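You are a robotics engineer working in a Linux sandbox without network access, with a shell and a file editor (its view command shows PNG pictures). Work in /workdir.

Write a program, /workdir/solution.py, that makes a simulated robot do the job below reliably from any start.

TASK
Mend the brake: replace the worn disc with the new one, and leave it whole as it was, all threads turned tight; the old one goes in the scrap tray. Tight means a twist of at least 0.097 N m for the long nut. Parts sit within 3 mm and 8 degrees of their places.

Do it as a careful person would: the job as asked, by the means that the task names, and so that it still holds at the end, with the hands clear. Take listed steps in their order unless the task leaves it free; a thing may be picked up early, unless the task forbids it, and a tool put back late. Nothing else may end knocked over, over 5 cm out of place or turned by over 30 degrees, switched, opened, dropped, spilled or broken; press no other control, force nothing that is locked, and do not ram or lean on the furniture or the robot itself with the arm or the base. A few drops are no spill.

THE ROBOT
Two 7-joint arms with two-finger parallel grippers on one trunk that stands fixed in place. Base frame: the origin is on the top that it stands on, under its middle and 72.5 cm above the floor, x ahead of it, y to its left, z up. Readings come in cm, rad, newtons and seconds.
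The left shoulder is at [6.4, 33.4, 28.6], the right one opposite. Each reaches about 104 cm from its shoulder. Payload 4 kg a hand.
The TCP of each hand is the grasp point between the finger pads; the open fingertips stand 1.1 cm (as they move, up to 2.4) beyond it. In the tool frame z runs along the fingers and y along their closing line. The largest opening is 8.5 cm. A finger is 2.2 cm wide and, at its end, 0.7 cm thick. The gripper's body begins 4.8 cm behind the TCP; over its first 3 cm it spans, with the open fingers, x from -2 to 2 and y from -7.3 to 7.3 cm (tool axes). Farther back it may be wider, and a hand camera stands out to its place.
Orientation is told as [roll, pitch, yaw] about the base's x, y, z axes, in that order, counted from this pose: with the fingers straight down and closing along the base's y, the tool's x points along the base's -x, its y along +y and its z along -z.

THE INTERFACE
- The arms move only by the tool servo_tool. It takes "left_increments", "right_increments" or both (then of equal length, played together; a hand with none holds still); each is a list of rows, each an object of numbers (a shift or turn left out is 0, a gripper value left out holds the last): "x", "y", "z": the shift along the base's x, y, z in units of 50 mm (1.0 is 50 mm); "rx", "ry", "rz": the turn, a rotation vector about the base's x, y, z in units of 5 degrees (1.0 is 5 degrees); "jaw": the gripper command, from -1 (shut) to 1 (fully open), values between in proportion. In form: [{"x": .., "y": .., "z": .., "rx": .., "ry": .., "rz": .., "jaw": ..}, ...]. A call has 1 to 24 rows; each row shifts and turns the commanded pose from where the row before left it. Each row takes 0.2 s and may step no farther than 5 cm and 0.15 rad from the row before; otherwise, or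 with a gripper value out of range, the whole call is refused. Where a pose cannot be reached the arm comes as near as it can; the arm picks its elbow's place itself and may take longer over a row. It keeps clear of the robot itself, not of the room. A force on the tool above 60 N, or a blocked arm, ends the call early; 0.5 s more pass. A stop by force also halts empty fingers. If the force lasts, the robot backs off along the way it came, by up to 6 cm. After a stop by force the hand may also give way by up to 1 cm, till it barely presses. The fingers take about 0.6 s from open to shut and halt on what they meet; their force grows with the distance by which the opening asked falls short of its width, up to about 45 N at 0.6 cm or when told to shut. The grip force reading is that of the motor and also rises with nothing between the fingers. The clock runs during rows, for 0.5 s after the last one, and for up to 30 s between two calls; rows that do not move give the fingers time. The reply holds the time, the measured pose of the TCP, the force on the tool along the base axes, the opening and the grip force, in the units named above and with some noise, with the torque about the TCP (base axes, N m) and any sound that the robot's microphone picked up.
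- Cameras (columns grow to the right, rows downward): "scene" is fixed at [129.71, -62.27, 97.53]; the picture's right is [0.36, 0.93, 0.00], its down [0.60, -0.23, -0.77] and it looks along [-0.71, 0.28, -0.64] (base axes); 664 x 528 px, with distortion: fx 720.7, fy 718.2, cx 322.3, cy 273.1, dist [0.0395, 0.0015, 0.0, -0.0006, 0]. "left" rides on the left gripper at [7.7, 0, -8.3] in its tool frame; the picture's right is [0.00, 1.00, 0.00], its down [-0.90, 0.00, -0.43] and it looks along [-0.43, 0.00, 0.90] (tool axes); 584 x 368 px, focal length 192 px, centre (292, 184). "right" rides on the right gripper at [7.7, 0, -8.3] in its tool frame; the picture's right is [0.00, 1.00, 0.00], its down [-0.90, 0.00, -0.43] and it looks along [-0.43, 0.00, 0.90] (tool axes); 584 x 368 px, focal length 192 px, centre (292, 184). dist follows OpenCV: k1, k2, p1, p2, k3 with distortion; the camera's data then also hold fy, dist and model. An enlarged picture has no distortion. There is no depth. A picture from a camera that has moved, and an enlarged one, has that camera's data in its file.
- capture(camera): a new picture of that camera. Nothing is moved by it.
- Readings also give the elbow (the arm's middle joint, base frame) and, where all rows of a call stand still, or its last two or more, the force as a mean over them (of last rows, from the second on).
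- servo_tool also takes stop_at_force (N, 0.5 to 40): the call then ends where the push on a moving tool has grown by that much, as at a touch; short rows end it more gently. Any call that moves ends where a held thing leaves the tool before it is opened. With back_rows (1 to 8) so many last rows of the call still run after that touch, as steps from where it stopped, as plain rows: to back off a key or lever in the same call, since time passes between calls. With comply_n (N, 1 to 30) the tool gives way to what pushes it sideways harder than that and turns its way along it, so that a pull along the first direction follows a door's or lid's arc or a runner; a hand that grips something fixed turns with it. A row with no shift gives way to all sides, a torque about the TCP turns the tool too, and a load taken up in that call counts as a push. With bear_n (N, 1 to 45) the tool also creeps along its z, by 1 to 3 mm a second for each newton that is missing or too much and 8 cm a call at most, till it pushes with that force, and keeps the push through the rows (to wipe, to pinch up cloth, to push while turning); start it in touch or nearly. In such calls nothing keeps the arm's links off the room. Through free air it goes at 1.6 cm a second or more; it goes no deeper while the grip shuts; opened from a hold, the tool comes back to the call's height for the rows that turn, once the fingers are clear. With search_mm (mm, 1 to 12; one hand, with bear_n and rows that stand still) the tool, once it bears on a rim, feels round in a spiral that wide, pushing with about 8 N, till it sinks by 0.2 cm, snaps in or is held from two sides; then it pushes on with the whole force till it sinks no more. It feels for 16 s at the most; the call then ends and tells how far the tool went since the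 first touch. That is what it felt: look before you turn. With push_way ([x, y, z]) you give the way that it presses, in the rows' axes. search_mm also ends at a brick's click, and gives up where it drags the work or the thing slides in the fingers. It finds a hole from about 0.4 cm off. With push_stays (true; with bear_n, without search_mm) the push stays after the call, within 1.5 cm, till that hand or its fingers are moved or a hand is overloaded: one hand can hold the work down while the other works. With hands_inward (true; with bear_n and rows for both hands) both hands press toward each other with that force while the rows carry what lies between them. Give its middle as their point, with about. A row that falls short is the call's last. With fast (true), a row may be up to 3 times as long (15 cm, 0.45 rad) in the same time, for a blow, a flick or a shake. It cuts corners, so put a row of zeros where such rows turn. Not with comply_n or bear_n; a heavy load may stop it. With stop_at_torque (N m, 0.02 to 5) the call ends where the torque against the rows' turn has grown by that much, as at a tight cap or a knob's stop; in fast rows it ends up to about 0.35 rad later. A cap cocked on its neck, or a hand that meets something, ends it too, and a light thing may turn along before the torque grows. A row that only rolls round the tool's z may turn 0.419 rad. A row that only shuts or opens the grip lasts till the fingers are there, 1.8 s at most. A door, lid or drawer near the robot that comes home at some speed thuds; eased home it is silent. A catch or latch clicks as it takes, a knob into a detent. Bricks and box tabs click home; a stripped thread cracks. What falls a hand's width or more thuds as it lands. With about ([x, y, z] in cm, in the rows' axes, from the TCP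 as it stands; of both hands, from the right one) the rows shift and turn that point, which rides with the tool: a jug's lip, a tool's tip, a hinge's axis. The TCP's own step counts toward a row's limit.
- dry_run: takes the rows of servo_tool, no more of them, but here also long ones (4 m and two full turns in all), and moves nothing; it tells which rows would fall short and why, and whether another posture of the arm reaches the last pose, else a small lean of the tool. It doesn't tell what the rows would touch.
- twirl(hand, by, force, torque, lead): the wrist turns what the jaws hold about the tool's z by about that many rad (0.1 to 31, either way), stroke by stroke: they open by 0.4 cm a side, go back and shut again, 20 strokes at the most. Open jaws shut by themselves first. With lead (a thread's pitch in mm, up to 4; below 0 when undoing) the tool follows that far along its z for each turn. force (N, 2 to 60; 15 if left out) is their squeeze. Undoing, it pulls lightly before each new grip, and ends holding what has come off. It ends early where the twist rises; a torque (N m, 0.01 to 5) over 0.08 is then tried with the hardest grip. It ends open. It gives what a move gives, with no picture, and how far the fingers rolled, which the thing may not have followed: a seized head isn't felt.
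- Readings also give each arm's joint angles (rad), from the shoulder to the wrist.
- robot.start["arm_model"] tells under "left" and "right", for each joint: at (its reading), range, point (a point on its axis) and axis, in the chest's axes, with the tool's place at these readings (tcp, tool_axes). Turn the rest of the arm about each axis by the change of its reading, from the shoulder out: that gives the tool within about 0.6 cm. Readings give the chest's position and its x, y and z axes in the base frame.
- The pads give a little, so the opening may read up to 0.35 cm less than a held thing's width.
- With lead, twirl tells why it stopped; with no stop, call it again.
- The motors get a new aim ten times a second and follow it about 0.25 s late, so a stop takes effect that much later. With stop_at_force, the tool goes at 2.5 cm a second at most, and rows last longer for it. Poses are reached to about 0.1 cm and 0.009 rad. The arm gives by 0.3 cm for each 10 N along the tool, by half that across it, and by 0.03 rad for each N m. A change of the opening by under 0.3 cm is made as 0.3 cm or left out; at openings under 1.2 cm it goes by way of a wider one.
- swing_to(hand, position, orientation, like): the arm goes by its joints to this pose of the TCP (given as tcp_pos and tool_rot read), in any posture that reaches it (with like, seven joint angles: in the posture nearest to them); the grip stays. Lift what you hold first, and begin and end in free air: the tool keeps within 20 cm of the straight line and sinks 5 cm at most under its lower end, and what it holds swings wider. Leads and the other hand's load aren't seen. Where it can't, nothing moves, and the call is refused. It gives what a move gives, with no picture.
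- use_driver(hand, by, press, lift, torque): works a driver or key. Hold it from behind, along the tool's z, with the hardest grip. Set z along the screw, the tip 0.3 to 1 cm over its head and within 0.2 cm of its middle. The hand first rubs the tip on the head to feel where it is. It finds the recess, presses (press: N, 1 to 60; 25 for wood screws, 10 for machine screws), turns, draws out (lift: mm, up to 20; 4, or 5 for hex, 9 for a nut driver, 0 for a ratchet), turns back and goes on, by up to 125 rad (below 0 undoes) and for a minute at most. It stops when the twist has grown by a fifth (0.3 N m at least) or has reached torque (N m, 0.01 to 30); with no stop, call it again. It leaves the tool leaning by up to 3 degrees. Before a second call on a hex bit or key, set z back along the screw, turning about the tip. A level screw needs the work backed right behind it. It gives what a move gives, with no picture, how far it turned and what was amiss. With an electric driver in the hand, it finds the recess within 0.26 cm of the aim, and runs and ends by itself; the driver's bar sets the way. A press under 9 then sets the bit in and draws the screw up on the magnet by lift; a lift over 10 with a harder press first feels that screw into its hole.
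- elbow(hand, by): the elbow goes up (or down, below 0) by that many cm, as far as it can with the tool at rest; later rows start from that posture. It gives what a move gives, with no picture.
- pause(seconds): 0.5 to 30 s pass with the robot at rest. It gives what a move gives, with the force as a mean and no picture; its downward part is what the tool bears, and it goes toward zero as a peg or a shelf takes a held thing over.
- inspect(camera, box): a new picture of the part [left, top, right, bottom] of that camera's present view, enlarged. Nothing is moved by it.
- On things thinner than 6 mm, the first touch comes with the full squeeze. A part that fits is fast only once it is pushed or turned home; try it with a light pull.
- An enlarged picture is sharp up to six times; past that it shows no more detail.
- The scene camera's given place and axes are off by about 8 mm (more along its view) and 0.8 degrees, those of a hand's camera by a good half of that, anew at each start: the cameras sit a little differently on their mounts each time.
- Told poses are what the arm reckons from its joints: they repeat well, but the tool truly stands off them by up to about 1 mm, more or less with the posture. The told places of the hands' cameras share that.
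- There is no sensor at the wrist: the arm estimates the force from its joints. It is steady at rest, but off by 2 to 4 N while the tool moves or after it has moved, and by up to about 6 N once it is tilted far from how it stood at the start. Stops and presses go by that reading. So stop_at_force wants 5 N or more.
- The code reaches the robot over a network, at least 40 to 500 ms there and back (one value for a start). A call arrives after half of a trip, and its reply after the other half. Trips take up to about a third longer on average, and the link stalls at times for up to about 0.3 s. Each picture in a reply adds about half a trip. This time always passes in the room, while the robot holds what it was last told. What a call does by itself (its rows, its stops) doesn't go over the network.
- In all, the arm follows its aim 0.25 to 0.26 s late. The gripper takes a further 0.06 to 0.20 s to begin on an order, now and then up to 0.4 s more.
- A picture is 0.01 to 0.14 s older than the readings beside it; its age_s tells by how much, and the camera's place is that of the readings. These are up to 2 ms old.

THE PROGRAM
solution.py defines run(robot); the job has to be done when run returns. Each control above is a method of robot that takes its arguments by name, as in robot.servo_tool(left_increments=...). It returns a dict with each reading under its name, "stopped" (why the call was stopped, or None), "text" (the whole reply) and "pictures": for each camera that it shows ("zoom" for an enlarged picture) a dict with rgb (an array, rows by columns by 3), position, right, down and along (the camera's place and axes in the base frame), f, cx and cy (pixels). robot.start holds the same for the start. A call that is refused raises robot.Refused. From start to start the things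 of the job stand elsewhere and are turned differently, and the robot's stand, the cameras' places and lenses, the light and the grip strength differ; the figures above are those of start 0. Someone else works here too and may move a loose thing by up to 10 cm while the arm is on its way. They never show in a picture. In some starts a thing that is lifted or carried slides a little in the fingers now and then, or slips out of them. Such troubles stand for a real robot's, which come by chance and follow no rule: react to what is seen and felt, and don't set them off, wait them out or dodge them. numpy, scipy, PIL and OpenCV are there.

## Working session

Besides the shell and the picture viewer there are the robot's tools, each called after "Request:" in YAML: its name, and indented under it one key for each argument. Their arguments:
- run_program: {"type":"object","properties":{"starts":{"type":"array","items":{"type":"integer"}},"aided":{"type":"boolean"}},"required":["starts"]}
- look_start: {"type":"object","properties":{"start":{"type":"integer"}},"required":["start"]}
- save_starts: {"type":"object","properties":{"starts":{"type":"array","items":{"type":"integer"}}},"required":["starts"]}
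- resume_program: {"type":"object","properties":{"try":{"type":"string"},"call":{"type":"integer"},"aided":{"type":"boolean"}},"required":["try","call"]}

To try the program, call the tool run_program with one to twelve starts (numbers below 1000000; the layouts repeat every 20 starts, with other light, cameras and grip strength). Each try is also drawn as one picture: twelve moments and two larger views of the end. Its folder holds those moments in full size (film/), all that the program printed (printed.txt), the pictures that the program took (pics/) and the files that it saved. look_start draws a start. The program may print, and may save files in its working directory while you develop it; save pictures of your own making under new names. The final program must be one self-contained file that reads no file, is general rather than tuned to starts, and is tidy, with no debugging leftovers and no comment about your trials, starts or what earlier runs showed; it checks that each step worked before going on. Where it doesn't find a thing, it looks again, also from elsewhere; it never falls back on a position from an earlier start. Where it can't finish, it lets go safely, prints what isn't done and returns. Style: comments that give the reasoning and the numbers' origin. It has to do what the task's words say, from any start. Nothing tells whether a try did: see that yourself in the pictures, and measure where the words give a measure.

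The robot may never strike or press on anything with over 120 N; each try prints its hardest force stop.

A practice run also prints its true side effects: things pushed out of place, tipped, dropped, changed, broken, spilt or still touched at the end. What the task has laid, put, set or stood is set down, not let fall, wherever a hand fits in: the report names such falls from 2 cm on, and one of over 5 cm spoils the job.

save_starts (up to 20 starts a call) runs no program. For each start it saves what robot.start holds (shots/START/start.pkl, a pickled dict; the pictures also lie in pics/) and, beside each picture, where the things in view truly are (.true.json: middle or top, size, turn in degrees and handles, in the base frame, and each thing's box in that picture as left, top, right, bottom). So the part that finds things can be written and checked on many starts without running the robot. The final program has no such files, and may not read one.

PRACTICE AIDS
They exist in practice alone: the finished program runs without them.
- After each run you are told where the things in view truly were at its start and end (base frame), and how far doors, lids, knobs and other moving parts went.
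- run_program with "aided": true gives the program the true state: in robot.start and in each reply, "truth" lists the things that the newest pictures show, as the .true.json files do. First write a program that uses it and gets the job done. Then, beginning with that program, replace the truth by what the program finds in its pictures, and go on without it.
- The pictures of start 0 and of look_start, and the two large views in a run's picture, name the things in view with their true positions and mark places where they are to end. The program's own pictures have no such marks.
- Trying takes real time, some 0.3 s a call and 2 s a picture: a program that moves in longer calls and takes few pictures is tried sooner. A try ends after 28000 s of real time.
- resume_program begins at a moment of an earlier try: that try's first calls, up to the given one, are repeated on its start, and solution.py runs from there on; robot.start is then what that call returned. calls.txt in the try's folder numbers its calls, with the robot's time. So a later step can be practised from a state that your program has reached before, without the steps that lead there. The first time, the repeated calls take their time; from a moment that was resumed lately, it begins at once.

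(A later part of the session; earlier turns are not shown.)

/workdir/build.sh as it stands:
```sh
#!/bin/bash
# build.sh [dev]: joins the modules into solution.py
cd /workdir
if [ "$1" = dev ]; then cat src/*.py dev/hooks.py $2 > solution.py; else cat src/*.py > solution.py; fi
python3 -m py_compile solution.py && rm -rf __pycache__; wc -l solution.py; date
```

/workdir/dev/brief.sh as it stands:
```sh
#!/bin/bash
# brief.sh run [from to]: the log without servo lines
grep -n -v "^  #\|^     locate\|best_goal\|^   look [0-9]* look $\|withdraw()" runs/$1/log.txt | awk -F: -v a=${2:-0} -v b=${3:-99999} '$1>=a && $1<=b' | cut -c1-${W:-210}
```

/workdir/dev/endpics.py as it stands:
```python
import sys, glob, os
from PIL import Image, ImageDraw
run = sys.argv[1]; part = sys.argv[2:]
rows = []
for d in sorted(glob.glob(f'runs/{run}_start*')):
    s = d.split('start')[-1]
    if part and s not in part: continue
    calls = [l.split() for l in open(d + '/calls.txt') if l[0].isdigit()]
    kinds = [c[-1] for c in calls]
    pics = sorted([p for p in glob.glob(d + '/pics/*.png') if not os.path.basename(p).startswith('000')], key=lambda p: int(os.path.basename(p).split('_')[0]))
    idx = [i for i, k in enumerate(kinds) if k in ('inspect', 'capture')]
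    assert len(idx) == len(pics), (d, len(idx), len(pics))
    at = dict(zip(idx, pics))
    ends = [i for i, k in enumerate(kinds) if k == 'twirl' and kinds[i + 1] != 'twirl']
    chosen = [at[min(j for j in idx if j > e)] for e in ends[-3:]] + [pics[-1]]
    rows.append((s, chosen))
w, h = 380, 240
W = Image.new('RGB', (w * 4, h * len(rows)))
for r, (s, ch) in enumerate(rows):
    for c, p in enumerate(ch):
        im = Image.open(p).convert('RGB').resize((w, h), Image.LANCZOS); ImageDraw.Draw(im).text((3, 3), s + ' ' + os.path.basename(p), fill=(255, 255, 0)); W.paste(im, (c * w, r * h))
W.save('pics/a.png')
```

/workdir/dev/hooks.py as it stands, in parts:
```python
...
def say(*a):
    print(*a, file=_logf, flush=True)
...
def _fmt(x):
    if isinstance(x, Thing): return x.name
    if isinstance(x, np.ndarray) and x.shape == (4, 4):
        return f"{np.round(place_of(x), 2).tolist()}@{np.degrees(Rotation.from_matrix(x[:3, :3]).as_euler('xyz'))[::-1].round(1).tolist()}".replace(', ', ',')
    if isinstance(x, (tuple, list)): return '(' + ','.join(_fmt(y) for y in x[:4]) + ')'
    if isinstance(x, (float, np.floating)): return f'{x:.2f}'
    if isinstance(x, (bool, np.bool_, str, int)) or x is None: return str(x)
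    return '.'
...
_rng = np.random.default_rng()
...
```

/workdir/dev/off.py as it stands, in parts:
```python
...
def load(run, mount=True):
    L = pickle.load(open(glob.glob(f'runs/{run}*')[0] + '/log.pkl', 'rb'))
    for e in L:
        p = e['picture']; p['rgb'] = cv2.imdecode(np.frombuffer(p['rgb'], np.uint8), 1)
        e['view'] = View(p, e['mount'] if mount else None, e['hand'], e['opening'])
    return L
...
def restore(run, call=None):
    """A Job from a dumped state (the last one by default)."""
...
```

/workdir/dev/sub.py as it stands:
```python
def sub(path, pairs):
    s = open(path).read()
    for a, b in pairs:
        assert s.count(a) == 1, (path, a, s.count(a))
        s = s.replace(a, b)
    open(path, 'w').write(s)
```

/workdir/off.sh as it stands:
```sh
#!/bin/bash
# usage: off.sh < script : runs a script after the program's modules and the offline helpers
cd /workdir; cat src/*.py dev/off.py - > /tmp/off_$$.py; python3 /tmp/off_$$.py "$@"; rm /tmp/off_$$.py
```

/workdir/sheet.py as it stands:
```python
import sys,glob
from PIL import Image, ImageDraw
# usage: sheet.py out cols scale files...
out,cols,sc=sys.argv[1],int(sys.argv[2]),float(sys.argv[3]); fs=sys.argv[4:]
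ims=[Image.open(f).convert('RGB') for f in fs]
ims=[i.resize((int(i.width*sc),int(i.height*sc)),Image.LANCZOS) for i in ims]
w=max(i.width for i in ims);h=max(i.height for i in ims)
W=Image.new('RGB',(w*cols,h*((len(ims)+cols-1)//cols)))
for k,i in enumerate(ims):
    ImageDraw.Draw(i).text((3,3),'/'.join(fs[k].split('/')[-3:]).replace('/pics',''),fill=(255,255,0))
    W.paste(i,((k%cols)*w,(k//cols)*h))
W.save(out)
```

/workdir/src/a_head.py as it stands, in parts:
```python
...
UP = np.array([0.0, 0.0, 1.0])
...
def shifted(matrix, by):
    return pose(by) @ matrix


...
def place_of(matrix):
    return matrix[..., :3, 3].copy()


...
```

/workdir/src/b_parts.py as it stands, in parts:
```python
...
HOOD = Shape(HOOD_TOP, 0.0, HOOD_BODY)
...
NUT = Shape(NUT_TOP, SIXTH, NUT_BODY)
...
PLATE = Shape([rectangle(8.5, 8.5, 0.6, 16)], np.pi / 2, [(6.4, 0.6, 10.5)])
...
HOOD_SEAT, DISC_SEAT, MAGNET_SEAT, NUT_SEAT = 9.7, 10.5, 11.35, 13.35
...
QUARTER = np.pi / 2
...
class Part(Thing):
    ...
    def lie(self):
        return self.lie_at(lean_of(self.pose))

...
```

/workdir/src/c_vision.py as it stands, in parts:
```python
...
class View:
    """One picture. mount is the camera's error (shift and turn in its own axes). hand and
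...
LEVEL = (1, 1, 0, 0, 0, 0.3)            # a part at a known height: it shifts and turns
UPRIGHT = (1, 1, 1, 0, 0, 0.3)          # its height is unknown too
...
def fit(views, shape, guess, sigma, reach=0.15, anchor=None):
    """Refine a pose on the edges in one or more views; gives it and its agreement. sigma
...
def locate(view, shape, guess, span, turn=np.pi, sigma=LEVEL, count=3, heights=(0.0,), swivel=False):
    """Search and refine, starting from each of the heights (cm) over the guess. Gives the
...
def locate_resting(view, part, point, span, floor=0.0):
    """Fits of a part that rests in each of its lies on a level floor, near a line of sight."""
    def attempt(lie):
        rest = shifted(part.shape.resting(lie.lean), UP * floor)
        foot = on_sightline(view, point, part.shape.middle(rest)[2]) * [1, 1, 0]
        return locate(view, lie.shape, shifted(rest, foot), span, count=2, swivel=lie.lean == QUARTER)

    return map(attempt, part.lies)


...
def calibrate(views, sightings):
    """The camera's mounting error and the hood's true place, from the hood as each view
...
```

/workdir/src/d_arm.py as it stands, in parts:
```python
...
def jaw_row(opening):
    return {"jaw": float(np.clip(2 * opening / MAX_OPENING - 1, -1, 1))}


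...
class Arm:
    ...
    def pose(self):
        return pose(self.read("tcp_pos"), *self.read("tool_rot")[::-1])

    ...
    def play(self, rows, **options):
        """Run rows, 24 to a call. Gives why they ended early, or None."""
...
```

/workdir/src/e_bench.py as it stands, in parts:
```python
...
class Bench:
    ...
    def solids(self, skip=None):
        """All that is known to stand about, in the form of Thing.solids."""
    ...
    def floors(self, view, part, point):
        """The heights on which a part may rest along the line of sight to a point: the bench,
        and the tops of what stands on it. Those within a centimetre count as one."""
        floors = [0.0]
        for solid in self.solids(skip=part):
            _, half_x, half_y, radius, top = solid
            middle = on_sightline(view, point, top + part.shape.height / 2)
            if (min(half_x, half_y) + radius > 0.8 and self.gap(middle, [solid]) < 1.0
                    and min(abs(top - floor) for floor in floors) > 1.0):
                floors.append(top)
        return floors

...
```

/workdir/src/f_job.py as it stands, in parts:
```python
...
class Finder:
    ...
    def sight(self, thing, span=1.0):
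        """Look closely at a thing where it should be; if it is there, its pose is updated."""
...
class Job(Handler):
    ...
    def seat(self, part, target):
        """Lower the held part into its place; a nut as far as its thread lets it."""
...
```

```bash
cd /workdir && python3 dev/endpics.py 046 4001 4002 4004 4006 4007 4008 && cp pics/a.png pics/end_a.png && python3 dev/endpics.py 046 4011 4015 4020 4031 4035 4037 && cp pics/a.png pics/end_b.png
```

```text
(no output)
```

View /workdir/pics/end_a.png

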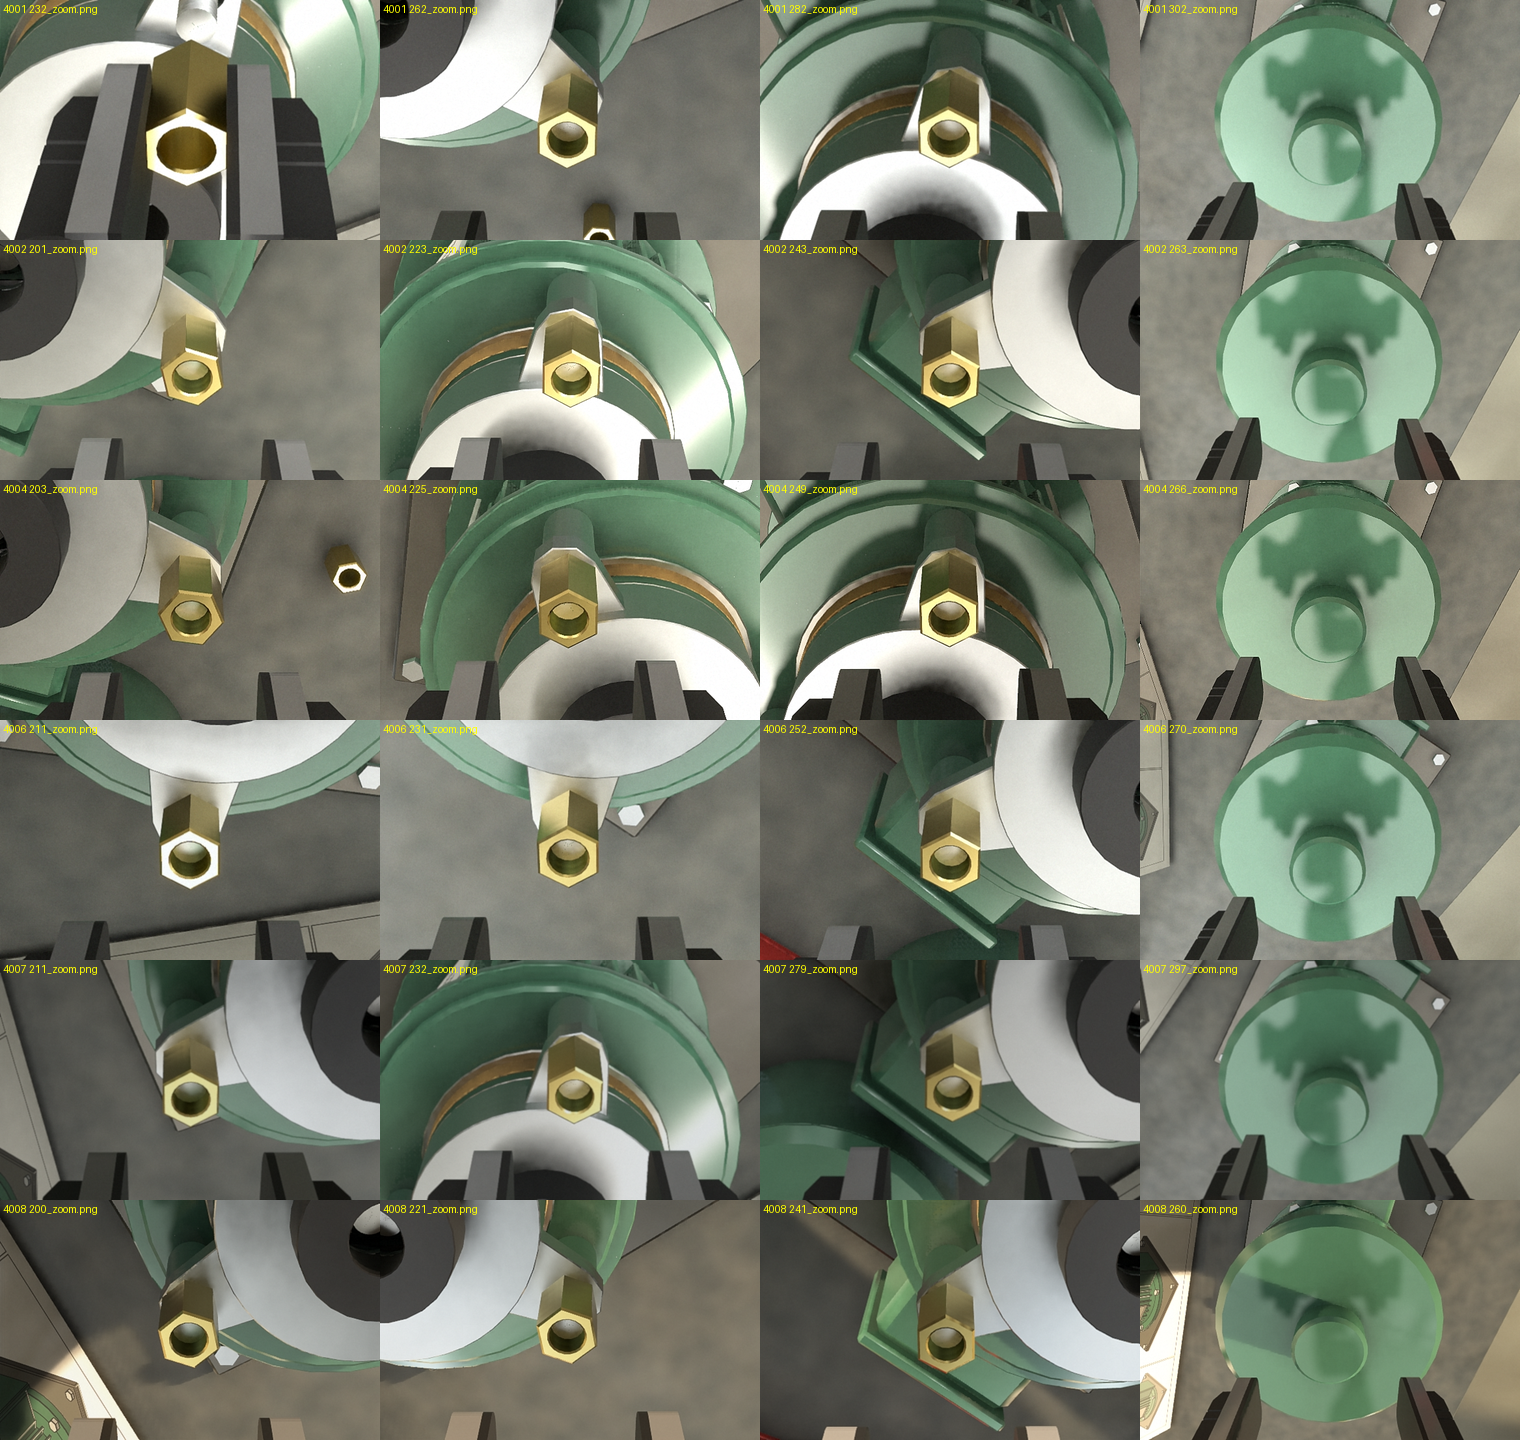

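View /workdir/pics/end_b.png

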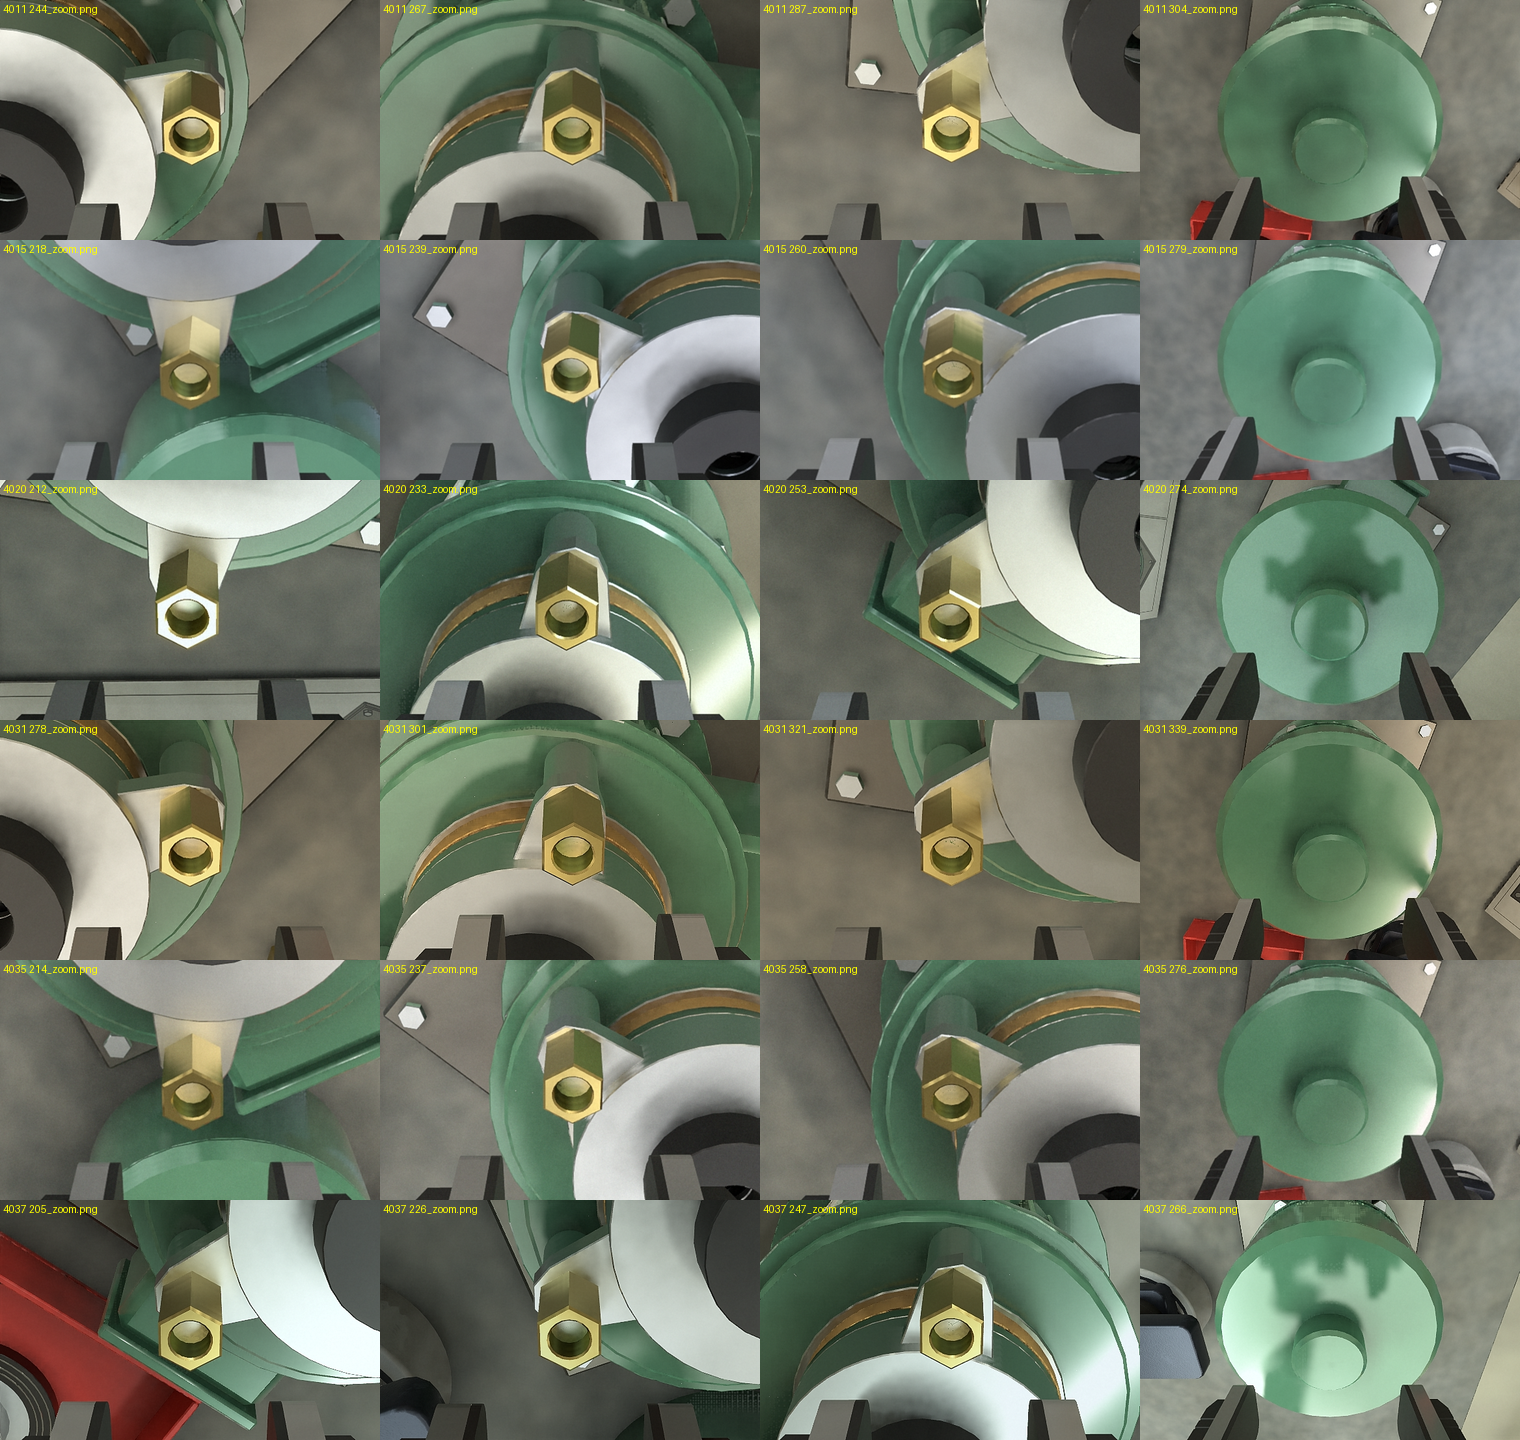

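View /workdir/runs/046_start4031/film.png

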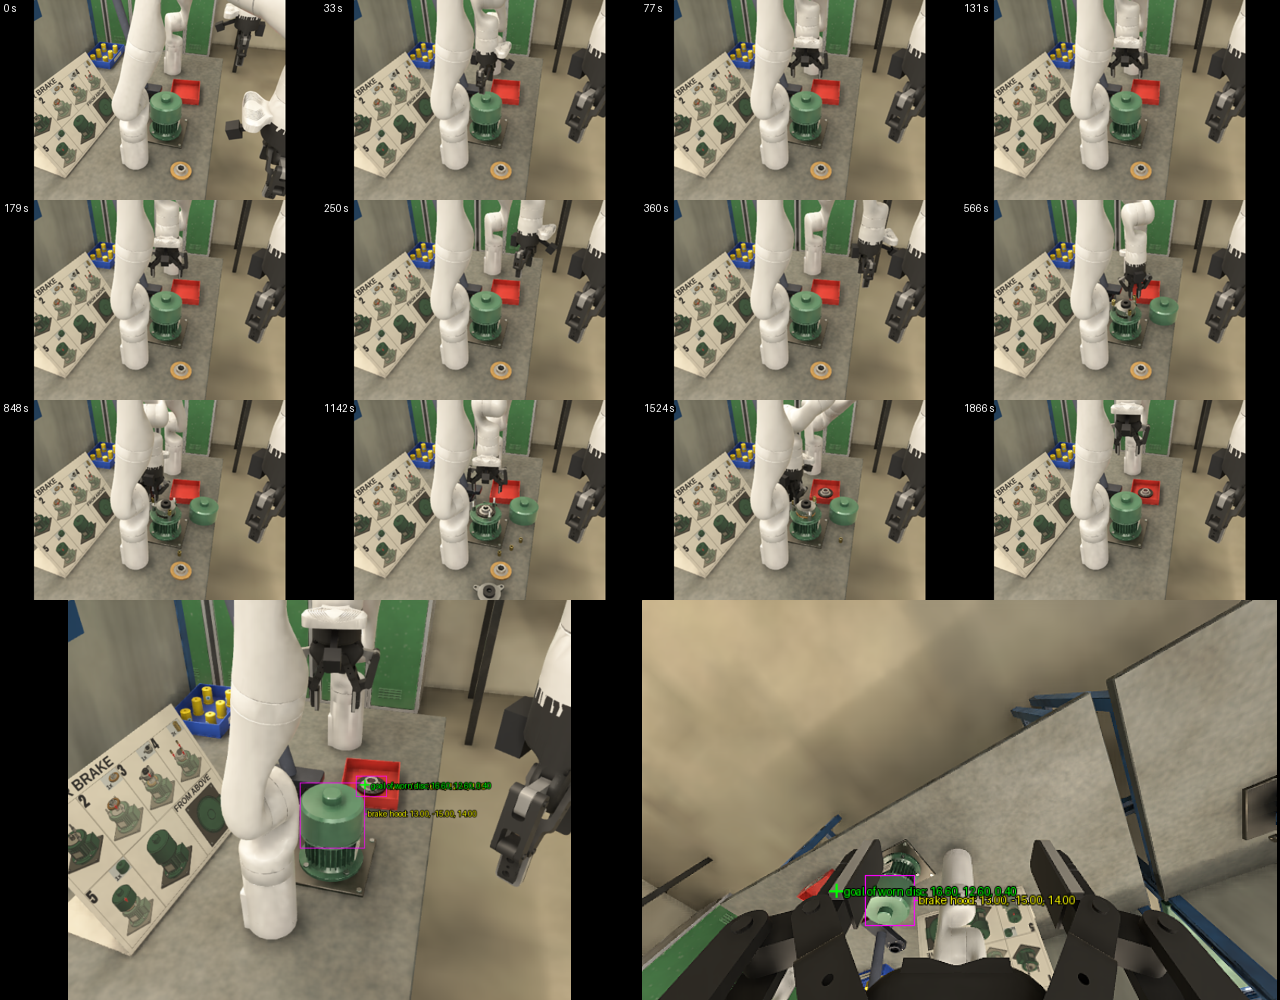

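```bash
cd /workdir && grep twirl runs/046_start4001/calls.txt | tr '\n' ';'; echo; ls runs/046_start4001/pics/*.png | xargs -n1 basename | tr '\n' ' ' | cut -c400-; python3 sheet.py pics/a.png 4 0.6 $(ls runs/046_start4001/pics/*.png | awk -F/ '{n=$NF+0; if (n>=195 && n<=262) print}'); ./build.sh dev
```

```text
37 147.6 s twirl;38 214.8 s twirl;39 264.2 s twirl;57 365.8 s twirl;58 432.9 s twirl;59 481.9 s twirl;76 585.0 s twirl;77 652.4 s twirl;78 701.9 s twirl;172 919.9 s twirl;173 989.9 s twirl;174 1036.8 s twirl;202 1099.5 s twirl;227 1198.7 s twirl;228 1268.3 s twirl;229 1315.2 s twirl;245 1399.8 s twirl;246 1469.3 s twirl;247 1515.9 s twirl;
oom.png 131_zoom.png 136_zoom.png 138_zoom.png 139_zoom.png 141_zoom.png 148_zoom.png 151_zoom.png 156_zoom.png 158_zoom.png 165_zoom.png 167_zoom.png 173_zoom.png 175_zoom.png 181_zoom.png 183_zoom.png 188_zoom.png 190_zoom.png 203_zoom.png 206_zoom.png 211_zoom.png 215_right.png 216_zoom.png 217_zoom.png 220_zoom.png 222_right.png 223_zoom.png 225_zoom.png 232_zoom.png 235_zoom.png 241_zoom.png 243_zoom.png 249_zoom.png 251_zoom.png 262_zoom.png 264_zoom.png 269_zoom.png 271_zoom.png 282_zoom.png 284_zoom.png 289_zoom.png 291_zoom.png 302_zoom.png 
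2291 solution.py
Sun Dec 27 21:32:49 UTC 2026
```

View /workdir/pics/a.png

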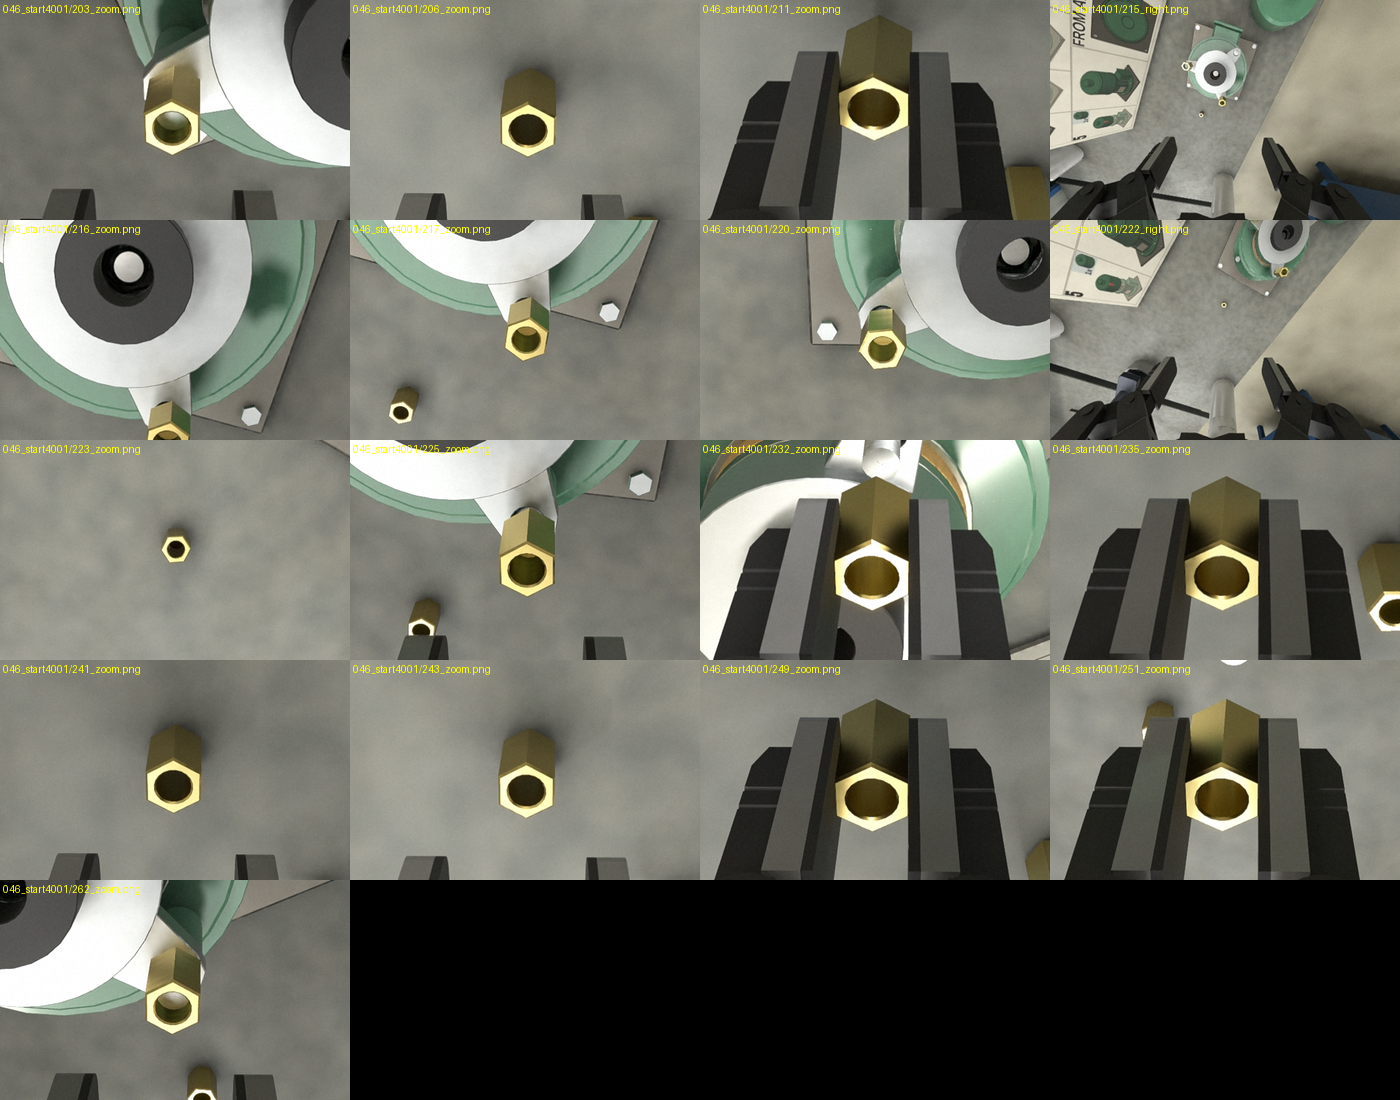

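Request:
run_program:
  starts: [4031,4001]
  aided: true

```text
start 4031: the program ran to its end; ended at 1798 s after 373 calls; force stops 0; side effects: none; picture: runs/047_start4031/film.png
truly, at the start (base frame, cm): new disc middle [23.2, -34.0, 1.1], turned -131.0 degrees; brake hood middle [13.0, -15.0, 14.0], turned 90.0 degrees; scrap tray top [16.6, 12.6, 0.4], turned 96.0 degrees; scrap tray middle [16.6, 12.6, 1.8], turned 96.0 degrees
truly, at the end (base frame, cm): new disc middle [13.0, -15.0, 11.6], turned -149.0 degrees; brake magnet middle [12.0, -15.1, 13.3], turned 90.0 degrees; long nut middle [8.0, -15.0, 14.3], turned 71.0 degrees; long nut middle [15.5, -19.3, 14.3], turned 70.0 degrees; long nut middle [15.5, -10.7, 14.3], turned -109.0 degrees; brake hood middle [13.0, -15.0, 14.0], turned 94.0 degrees; worn disc middle [16.7, 12.7, 1.5], turned 63.0 degrees; scrap tray top [16.6, 12.6, 0.4], turned 96.0 degrees
Trying again: the new disc slipped out of the fingers.
Trying again: the hood slipped out of the fingers.

start 4001: the program ran to its end; ended at 1620 s after 306 calls; force stops 0; side effects: none; picture: runs/047_start4001/film.png
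truly, at the start (base frame, cm): new disc middle [31.2, -17.4, 1.1], turned 9.0 degrees; brake hood middle [55.0, -18.0, 14.0], turned 0.0 degrees; scrap tray top [85.7, -13.1, 0.4], turned -14.0 degrees; leaflet middle [48.1, 11.7, 13.3], turned -14.0 degrees
truly, at the end (base frame, cm): new disc middle [55.0, -18.0, 11.6], turned -1.0 degrees; brake hood middle [55.0, -18.0, 14.0], turned 5.0 degrees; worn disc middle [83.5, -12.5, 1.5], turned -15.0 degrees; scrap tray top [85.7, -13.1, 0.4], turned -14.0 degrees; leaflet middle [48.1, 11.7, 13.3], turned -14.0 degrees
Trying again: the magnet slipped out of the fingers.
Trying again: the long nut 2 slipped out of the fingers.
Trying again: the hood slipped out of the fingers.
```

```bash
cd /workdir && python3 dev/verdict.py 047; W=170 dev/brief.sh 047_start4031 | sed -n '/STEP 12/,$p' | grep -v "check_grasp\|best_hold" | head -50; head -60 runs/046_start4031/calls.txt | awk '{printf "%s:%s:%s ", $1,$2,$4}'; ls runs/046_start4031/pics/*.png | xargs -n1 basename | head -50 | tr '\n' ' '
```

```text
047_start4001 disc 0.0/-1 | magnet 0.0/1 | hood 0.0/5 | nuts 0.1 0.1 0.1 | worn 2.3 z1.5 | tight 3+0 search 0 rock 0 changed 0 
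      the magnet slipped out of the fingers. the long nut 2 slipped out of the fingers. the hood slipped out of the fingers.
047_start4031 disc 0.0/1 | magnet 0.1/0 | hood 0.0/4 | nuts 0.1 0.1 0.1 | worn 0.1 z1.5 | tight 3+0 search 0 rock 0 changed 3 
      the new disc slipped out of the fingers. the hood slipped out of the fingers.
578:STEP 12 fit the hood
579:STATE step 338
580: take_off(hood) -> None 
590: pick(hood) -> True 
596: TROUBLE in put_on the hood slipped out of the fingers
597:STATE recover 348
601:   look 116 look [('hood', (27.0, -1.5, 4.3), 109.0, 0)]
610: take_bearings(hood) -> None [27.12,-1.41,0.01]@[0.0,0.1,0.0]
611: identify(hood) -> True [26.8 -1.1  4.3] [27.12,-1.41,0.01]@[14.8,0.1,0.1] mounted False
612: hunt(hood) -> None [27.12,-1.41,0.01]@[14.8,0.1,0.1]
613: recover() -> None 
614: take_off(hood) -> None 
622: pick(hood) -> True 
638:   look 122 look [('hood', (13.0, -15.0, 14.0), 94.0, 0)]
640: put_on(hood) -> None 
641:STATE finish 372
644:cpu 102.870683236
1:1.2:servo_tool 2:9.1:swing_to 3:10.3:servo_tool 4:17.8:swing_to 5:18.1:inspect 6:22.1:servo_tool 7:22.3:capture 8:24.6:servo_tool 9:24.8:inspect 10:28.8:servo_tool 11:29.1:inspect 12:33.2:servo_tool 13:33.4:inspect 14:36.4:servo_tool 15:36.6:capture 16:41.9:servo_tool 17:42.1:inspect 18:43.2:servo_tool 19:44.2:servo_tool 20:46.5:servo_tool 21:47.6:servo_tool 22:50.0:servo_tool 23:52.6:servo_tool 24:55.6:servo_tool 25:55.8:capture 26:56.3:inspect 27:76.7:inspect 28:96.6:inspect 29:108.0:inspect 30:118.5:inspect 31:130.9:inspect 32:143.2:inspect 33:156.8:servo_tool 34:157.2:inspect 35:160.6:servo_tool 36:160.9:inspect 37:166.4:servo_tool 38:166.6:inspect 39:172.4:servo_tool 40:174.4:servo_tool 41:174.6:inspect 42:178.6:servo_tool 43:181.8:servo_tool 44:182.1:capture 45:182.6:inspect 46:202.4:inspect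 47:221.2:inspect 48:235.1:servo_tool 49:235.3:inspect 50:238.7:servo_tool 51:239.0:inspect 52:244.3:servo_tool 53:244.6:inspect 54:250.3:servo_tool 55:252.3:servo_tool 56:252.6:inspect 57:255.7:servo_tool 58:255.9:inspect 59:266.9:inspect 60:273.8:inspect 000_left.png 000_right.png 000_scene.png 007_zoom.png 009_left.png 012_zoom.png 014_zoom.png 017_zoom.png 019_left.png 022_zoom.png 032_left.png 033_zoom.png 034_zoom.png 036_zoom.png 038_zoom.png 040_zoom.png 042_zoom.png 044_zoom.png 048_zoom.png 050_zoom.png 053_zoom.png 056_zoom.png 060_left.png 061_zoom.png 062_zoom.png 064_zoom.png 068_zoom.png 070_zoom.png 072_zoom.png 076_zoom.png 078_zoom.png 079_zoom.png 081_zoom.png 082_zoom.png 085_left.png 086_zoom.png 087_zoom.png 089_zoom.png 091_zoom.png 095_left.png 096_zoom.png 099_zoom.png 101_zoom.png 107_zoom.png 109_zoom.png 116_zoom.png 118_zoom.png 120_zoom.png 132_zoom.png 135_zoom.png xargs: basename: terminated by signal 13
```

```bash
cd /workdir && cat runs/046_start4031/pics/033_zoom.json | head -c 700; python3 sheet.py pics/a.png 5 0.5 $(ls runs/046_start4031/pics/*.png | awk -F/ '{n=$NF+0; if (n>=32 && n<=96) print}')
```

```text
{"position": [14.33, -22.5, 36.44], "right": [-0.9895, -0.1445, 0.0047], "down": [-0.1284, 0.8934, 0.4306], "along": [-0.0664, 0.4254, -0.9025], "f": 368.4, "cx": 293.0, "cy": 223.3, "age_s": 0.028}
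```

View /workdir/pics/a.png

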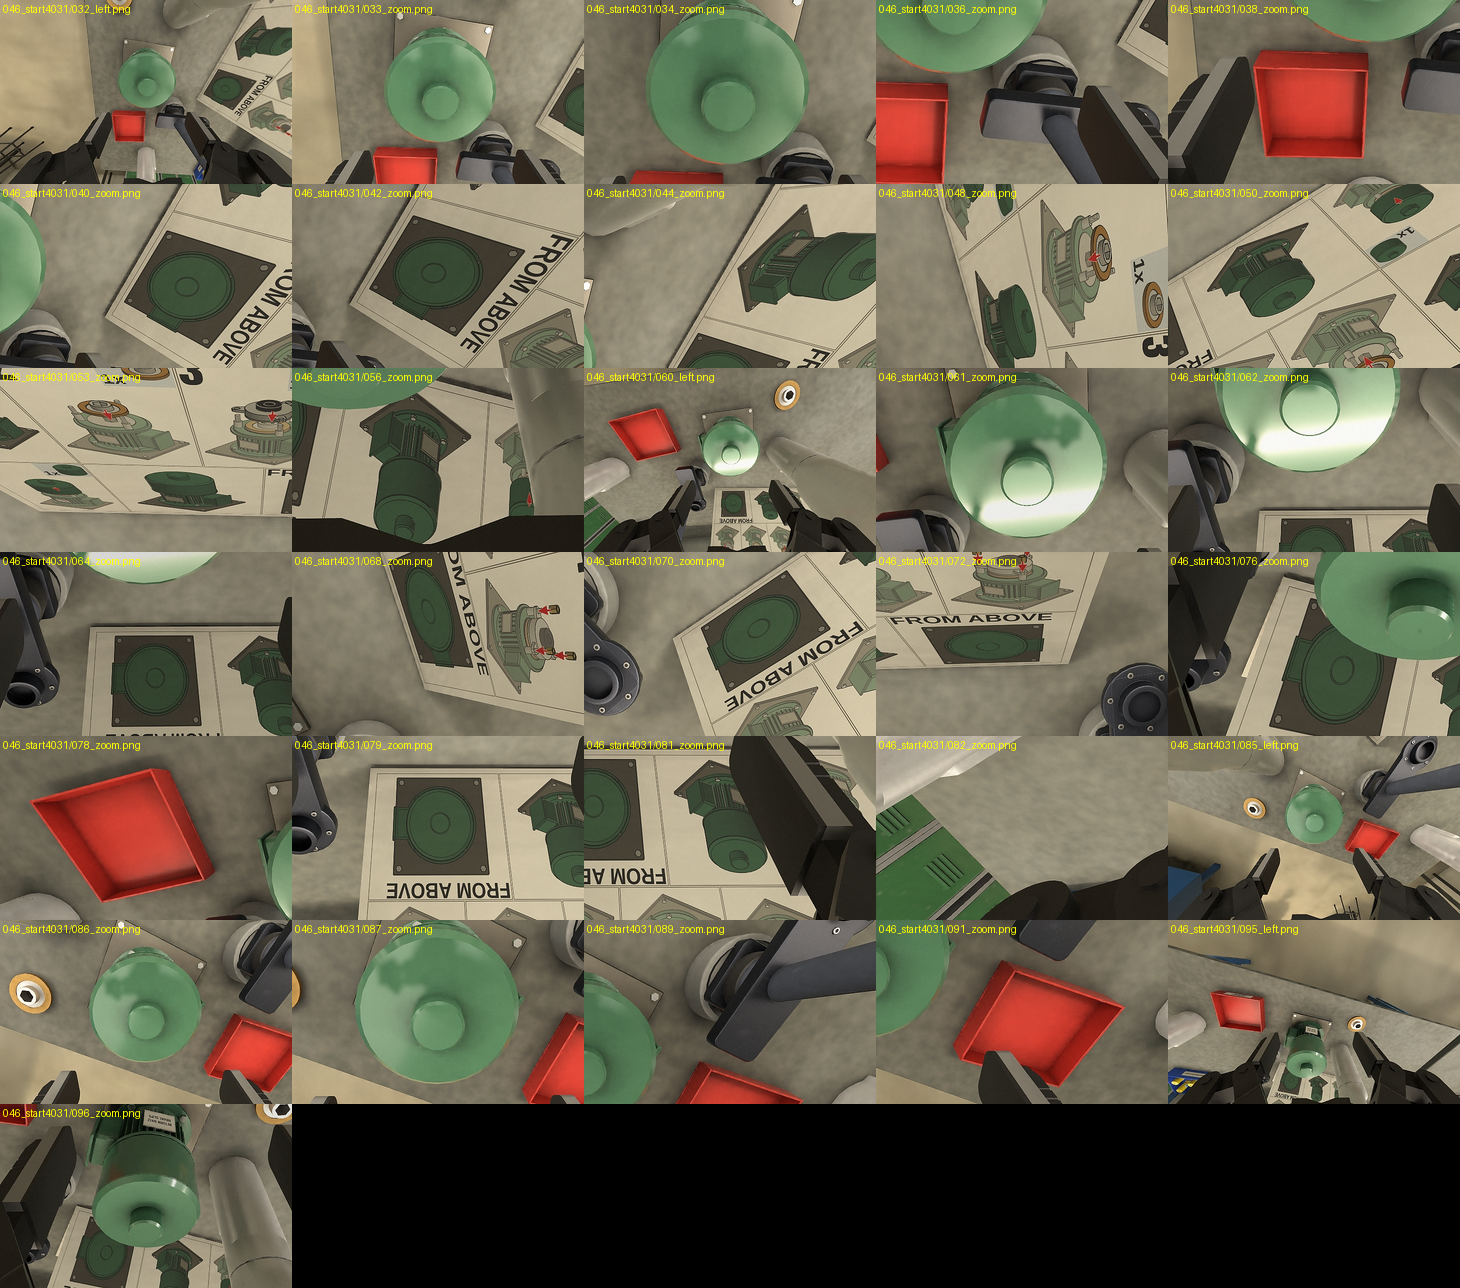

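```bash
cd /workdir && cat > dev/hoodback.py <<'E'
d='runs/046_start4031/pics/'
def pic(n):
    p=json.load(open(d+n+'.json')); p['rgb']=np.array(Image.open(d+n+'.png').convert('RGB')); return p
vs=[View(pic(n)) for n in ('007_zoom','012_zoom','014_zoom','017_zoom')]
ss=[locate(v,HOOD,pose((13,-15,HOOD_SEAT)),2.5,sigma=UPRIGHT,count=1,heights=np.arange(-1.6,1.7,0.4))[0] for v in vs]
mount,hood,score=calibrate(vs,ss); print(mount, place_of(hood), score)
job=restore('047_start4031', 338); b=job.bench
for p in job.parts: p.pose=None
b.studs=[]; part=job.hood
for n in ('033_zoom','034_zoom','061_zoom','086_zoom','087_zoom','096_zoom'):
    v=View(pic(n),mount); v.screens=[(PLATE,b.plate)]
    point=b.motor+UP*14
    w,s=fit([v],HOOD,hood,UPRIGHT,0.3); print(n,'truth',place_of(w),round(s,2),'floors',b.floors(v,part,point))
    for fl in b.floors(v,part,point)[1:]:
        for m in (locate_resting,locate_askew):
            print('   ',fl,m.__name__,[(round(s,2),round(w[2,3],1)) for w,s in m(v,part,point,4.0,fl)])
E
./off.sh < dev/hoodback.py 2>&1 | sed 's/np.float64//g'
```

```text
[-0.391 -0.182  0.918 -0.001  0.009  0.002] [ 13.096 -14.942   9.7  ] 0.8625
033_zoom truth [ 13.138 -14.965   9.819] 0.88 floors [0.0, 10.5]
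    10.5 locate_resting [(0.36, (10.5)), (0.22, (16.8)), (0.22, (19.0))]
    10.5 locate_askew [(0.45, (10.9)), (0.22, (14.0)), (0.14, (15.7)), (0.28, (19.3)), (0.37, (19.0))]
034_zoom truth [ 13.13  -14.962   9.819] 0.91 floors [0.0, 10.5]
    10.5 locate_resting [(0.38, (10.5)), (0.2, (16.8)), (0.24, (19.0))]
    10.5 locate_askew [(0.41, (10.7)), (0.23, (13.4)), (0.16, (15.8)), (0.18, (19.0)), (0.26, (19.4))]
061_zoom truth [ 13.169 -14.956   9.82 ] 0.97 floors [0.0, 10.5]
    10.5 locate_resting [(0.35, (10.5)), (0.33, (16.8)), (0.19, (19.0))]
    10.5 locate_askew [(0.35, (11.3)), (0.26, (12.2)), (0.23, (15.4)), (0.26, (18.8)), (0.33, (18.7))]
086_zoom truth [ 13.108 -14.966   9.809] 0.88 floors [0.0, 10.5]
    10.5 locate_resting [(0.37, (10.5)), (0.21, (16.8)), (0.26, (19.0))]
    10.5 locate_askew [(0.31, (11.6)), (0.24, (12.8)), (0.27, (15.6)), (0.33, (19.2)), (0.4, (18.6))]
087_zoom truth [ 13.103 -14.965   9.821] 0.93 floors [0.0, 10.5]
    10.5 locate_resting [(0.42, (10.5)), (0.24, (16.8)), (0.26, (19.0))]
    10.5 locate_askew [(0.31, (11.5)), (0.28, (13.3)), (0.24, (15.8)), (0.2, (19.1)), (0.28, (19.0))]
096_zoom truth [ 13.074 -14.962   9.797] 0.78 floors [0.0, 10.5]
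    10.5 locate_resting [(0.32, (10.5)), (0.36, (16.8)), (0.28, (19.0))]
    10.5 locate_askew [(0.25, (11.7)), (0.18, (13.6)), (0.2, (15.8)), (0.17, (19.6)), (0.22, (19.3))]
```

```bash
cd /workdir && PYTHONDONTWRITEBYTECODE=1 PYTHONPATH=dev python3 - <<'E'
from sub import sub
sub('src/e_bench.py', [
("""        \"\"\"The heights on which a part may rest along the line of sight to a point: the bench,
        and the tops of what stands on it. Those within a centimetre count as one.\"\"\"
        floors = [0.0]
        for solid in self.solids(skip=part):
""", """        \"\"\"The heights on which a part may rest along the line of sight to a point: the bench,
        its own seat, and the tops of other things. Those within a centimetre count as one.\"\"\"
        floors = [0.0]
        seats = [] if part.seat is None else [(part.seat, 0, 0, part.shape.radius, part.seat[2, 3])]
        for solid in seats + self.solids(skip=part):
"""),
])
sub('src/c_vision.py', [
("""    \"\"\"Fits of a part that rests in each of its lies on a level floor, near a line of sight.\"\"\"
""", """    \"\"\"Fits of a part that rests in each of its lies on a level floor, near a line of sight.
    Only the bench's height is known exactly.\"\"\"
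"""),
("""        return locate(view, lie.shape, shifted(rest, foot), span, count=2, swivel=lie.lean == QUARTER)
""", """        return locate(view, lie.shape, shifted(rest, foot), span, sigma=UPRIGHT if floor else LEVEL,
                      count=2, swivel=lie.lean == QUARTER)
"""),
])
E
./off.sh < dev/hoodback.py 2>&1 | sed 's/np.float64//g' | grep -v askew; cat dev/chaos.py; sed -n 1,30p dev/ident_set.py | cut -c1-200
```

```text
[-0.391 -0.182  0.918 -0.001  0.009  0.002] [ 13.096 -14.942   9.7  ] 0.8625
033_zoom truth [ 13.138 -14.965   9.819] 0.88 floors [0.0, (9.700486464950028)]
    9.700486464950028 locate_resting [(0.88, (9.8)), (0.32, (15.8)), (0.26, (18.3))]
034_zoom truth [ 13.13  -14.962   9.819] 0.91 floors [0.0, (9.700486464950028)]
    9.700486464950028 locate_resting [(0.91, (9.8)), (0.13, (16.1)), (0.26, (18.3))]
061_zoom truth [ 13.169 -14.956   9.82 ] 0.97 floors [0.0, (9.700486464950028)]
    9.700486464950028 locate_resting [(0.97, (9.8)), (0.17, (16.1)), (0.26, (18.2))]
086_zoom truth [ 13.108 -14.966   9.809] 0.88 floors [0.0, (9.700486464950028)]
    9.700486464950028 locate_resting [(0.87, (9.8)), (0.19, (15.5)), (0.24, (18.3))]
087_zoom truth [ 13.103 -14.965   9.821] 0.93 floors [0.0, (9.700486464950028)]
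    9.700486464950028 locate_resting [(0.93, (9.8)), (0.16, (16.0)), (0.24, (18.3))]
096_zoom truth [ 13.074 -14.962   9.797] 0.78 floors [0.0, (9.700486464950028)]
    9.700486464950028 locate_resting [(0.78, (9.8)), (0.33, (15.7)), (0.19, (18.3))]
CHAOS.update(p=0.35, most=5)
import re
out=[]
for d in sorted(glob.glob('runs/02[134]_start*')):
    if not glob.glob(d+'/log.pkl'): continue
    L=pickle.load(open(d+'/log.pkl','rb')); first=None; last=None; known={}
    for l in open(d+'/log.txt'):
        m=re.match(r'   look (\d+)',l)
        if m: last=int(m.group(1))
        if 'locate_resting' in l and first is None: first=last
        m=re.match(r' identify\((.*?)\) -> (\w+) \[(.*?)\]',l)
        if m and first is not None:
            e=L[first]
            if e['truth'] is not None:
                out.append(dict(run=d[5:],look=first,name=m.group(1),said=m.group(2)=='True',e=e))
            first=None
        if 'TROUBLE in identify' in l: first=None
pickle.dump(out,open('dev/ident.pkl','wb'))
import collections
print(collections.Counter((o['name'][:8],o['said']) for o in out))
```

```bash
cd /workdir && cat > dev/chaos_seat.py <<'E'

# practice only: let a part fall right over its seat
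_left = [3]
def _maybe_drop(job, where):
    arm = job.arm
    if arm.holding and _left[0] > 0 and (arm.pose @ arm.grasp)[2, 3] > 12 and _rng.random() < (0.12 if arm.holding.shape is NUT else 0.4):
        _left[0] -= 1
        say('CHAOS', where, arm.holding.name, _fmt(arm.pose @ arm.grasp))
        d = _rng.normal(0, 0.25, 2) * (arm.holding.shape is not NUT)
        arm.aim = shifted(arm.aim, [*d, 0])
        arm.play([dict(x=d[0] / 5, y=d[1] / 5), jaw_row(arm.grip.width + 1.2), jaw_row(0)] + [{}] * 4)
_lift0, _seat0 = Job.lift, Job.seat
def _lift1(self):
    _lift0(self); _maybe_drop(self, 'lift')
def _seat1(self, part, target):
    _maybe_drop(self, 'seat'); _seat0(self, part, target)
Job.lift, Job.seat = _lift1, _seat1
E
./build.sh dev dev/chaos_seat.py
```

```text
2311 solution.py
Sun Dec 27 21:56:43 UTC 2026
```

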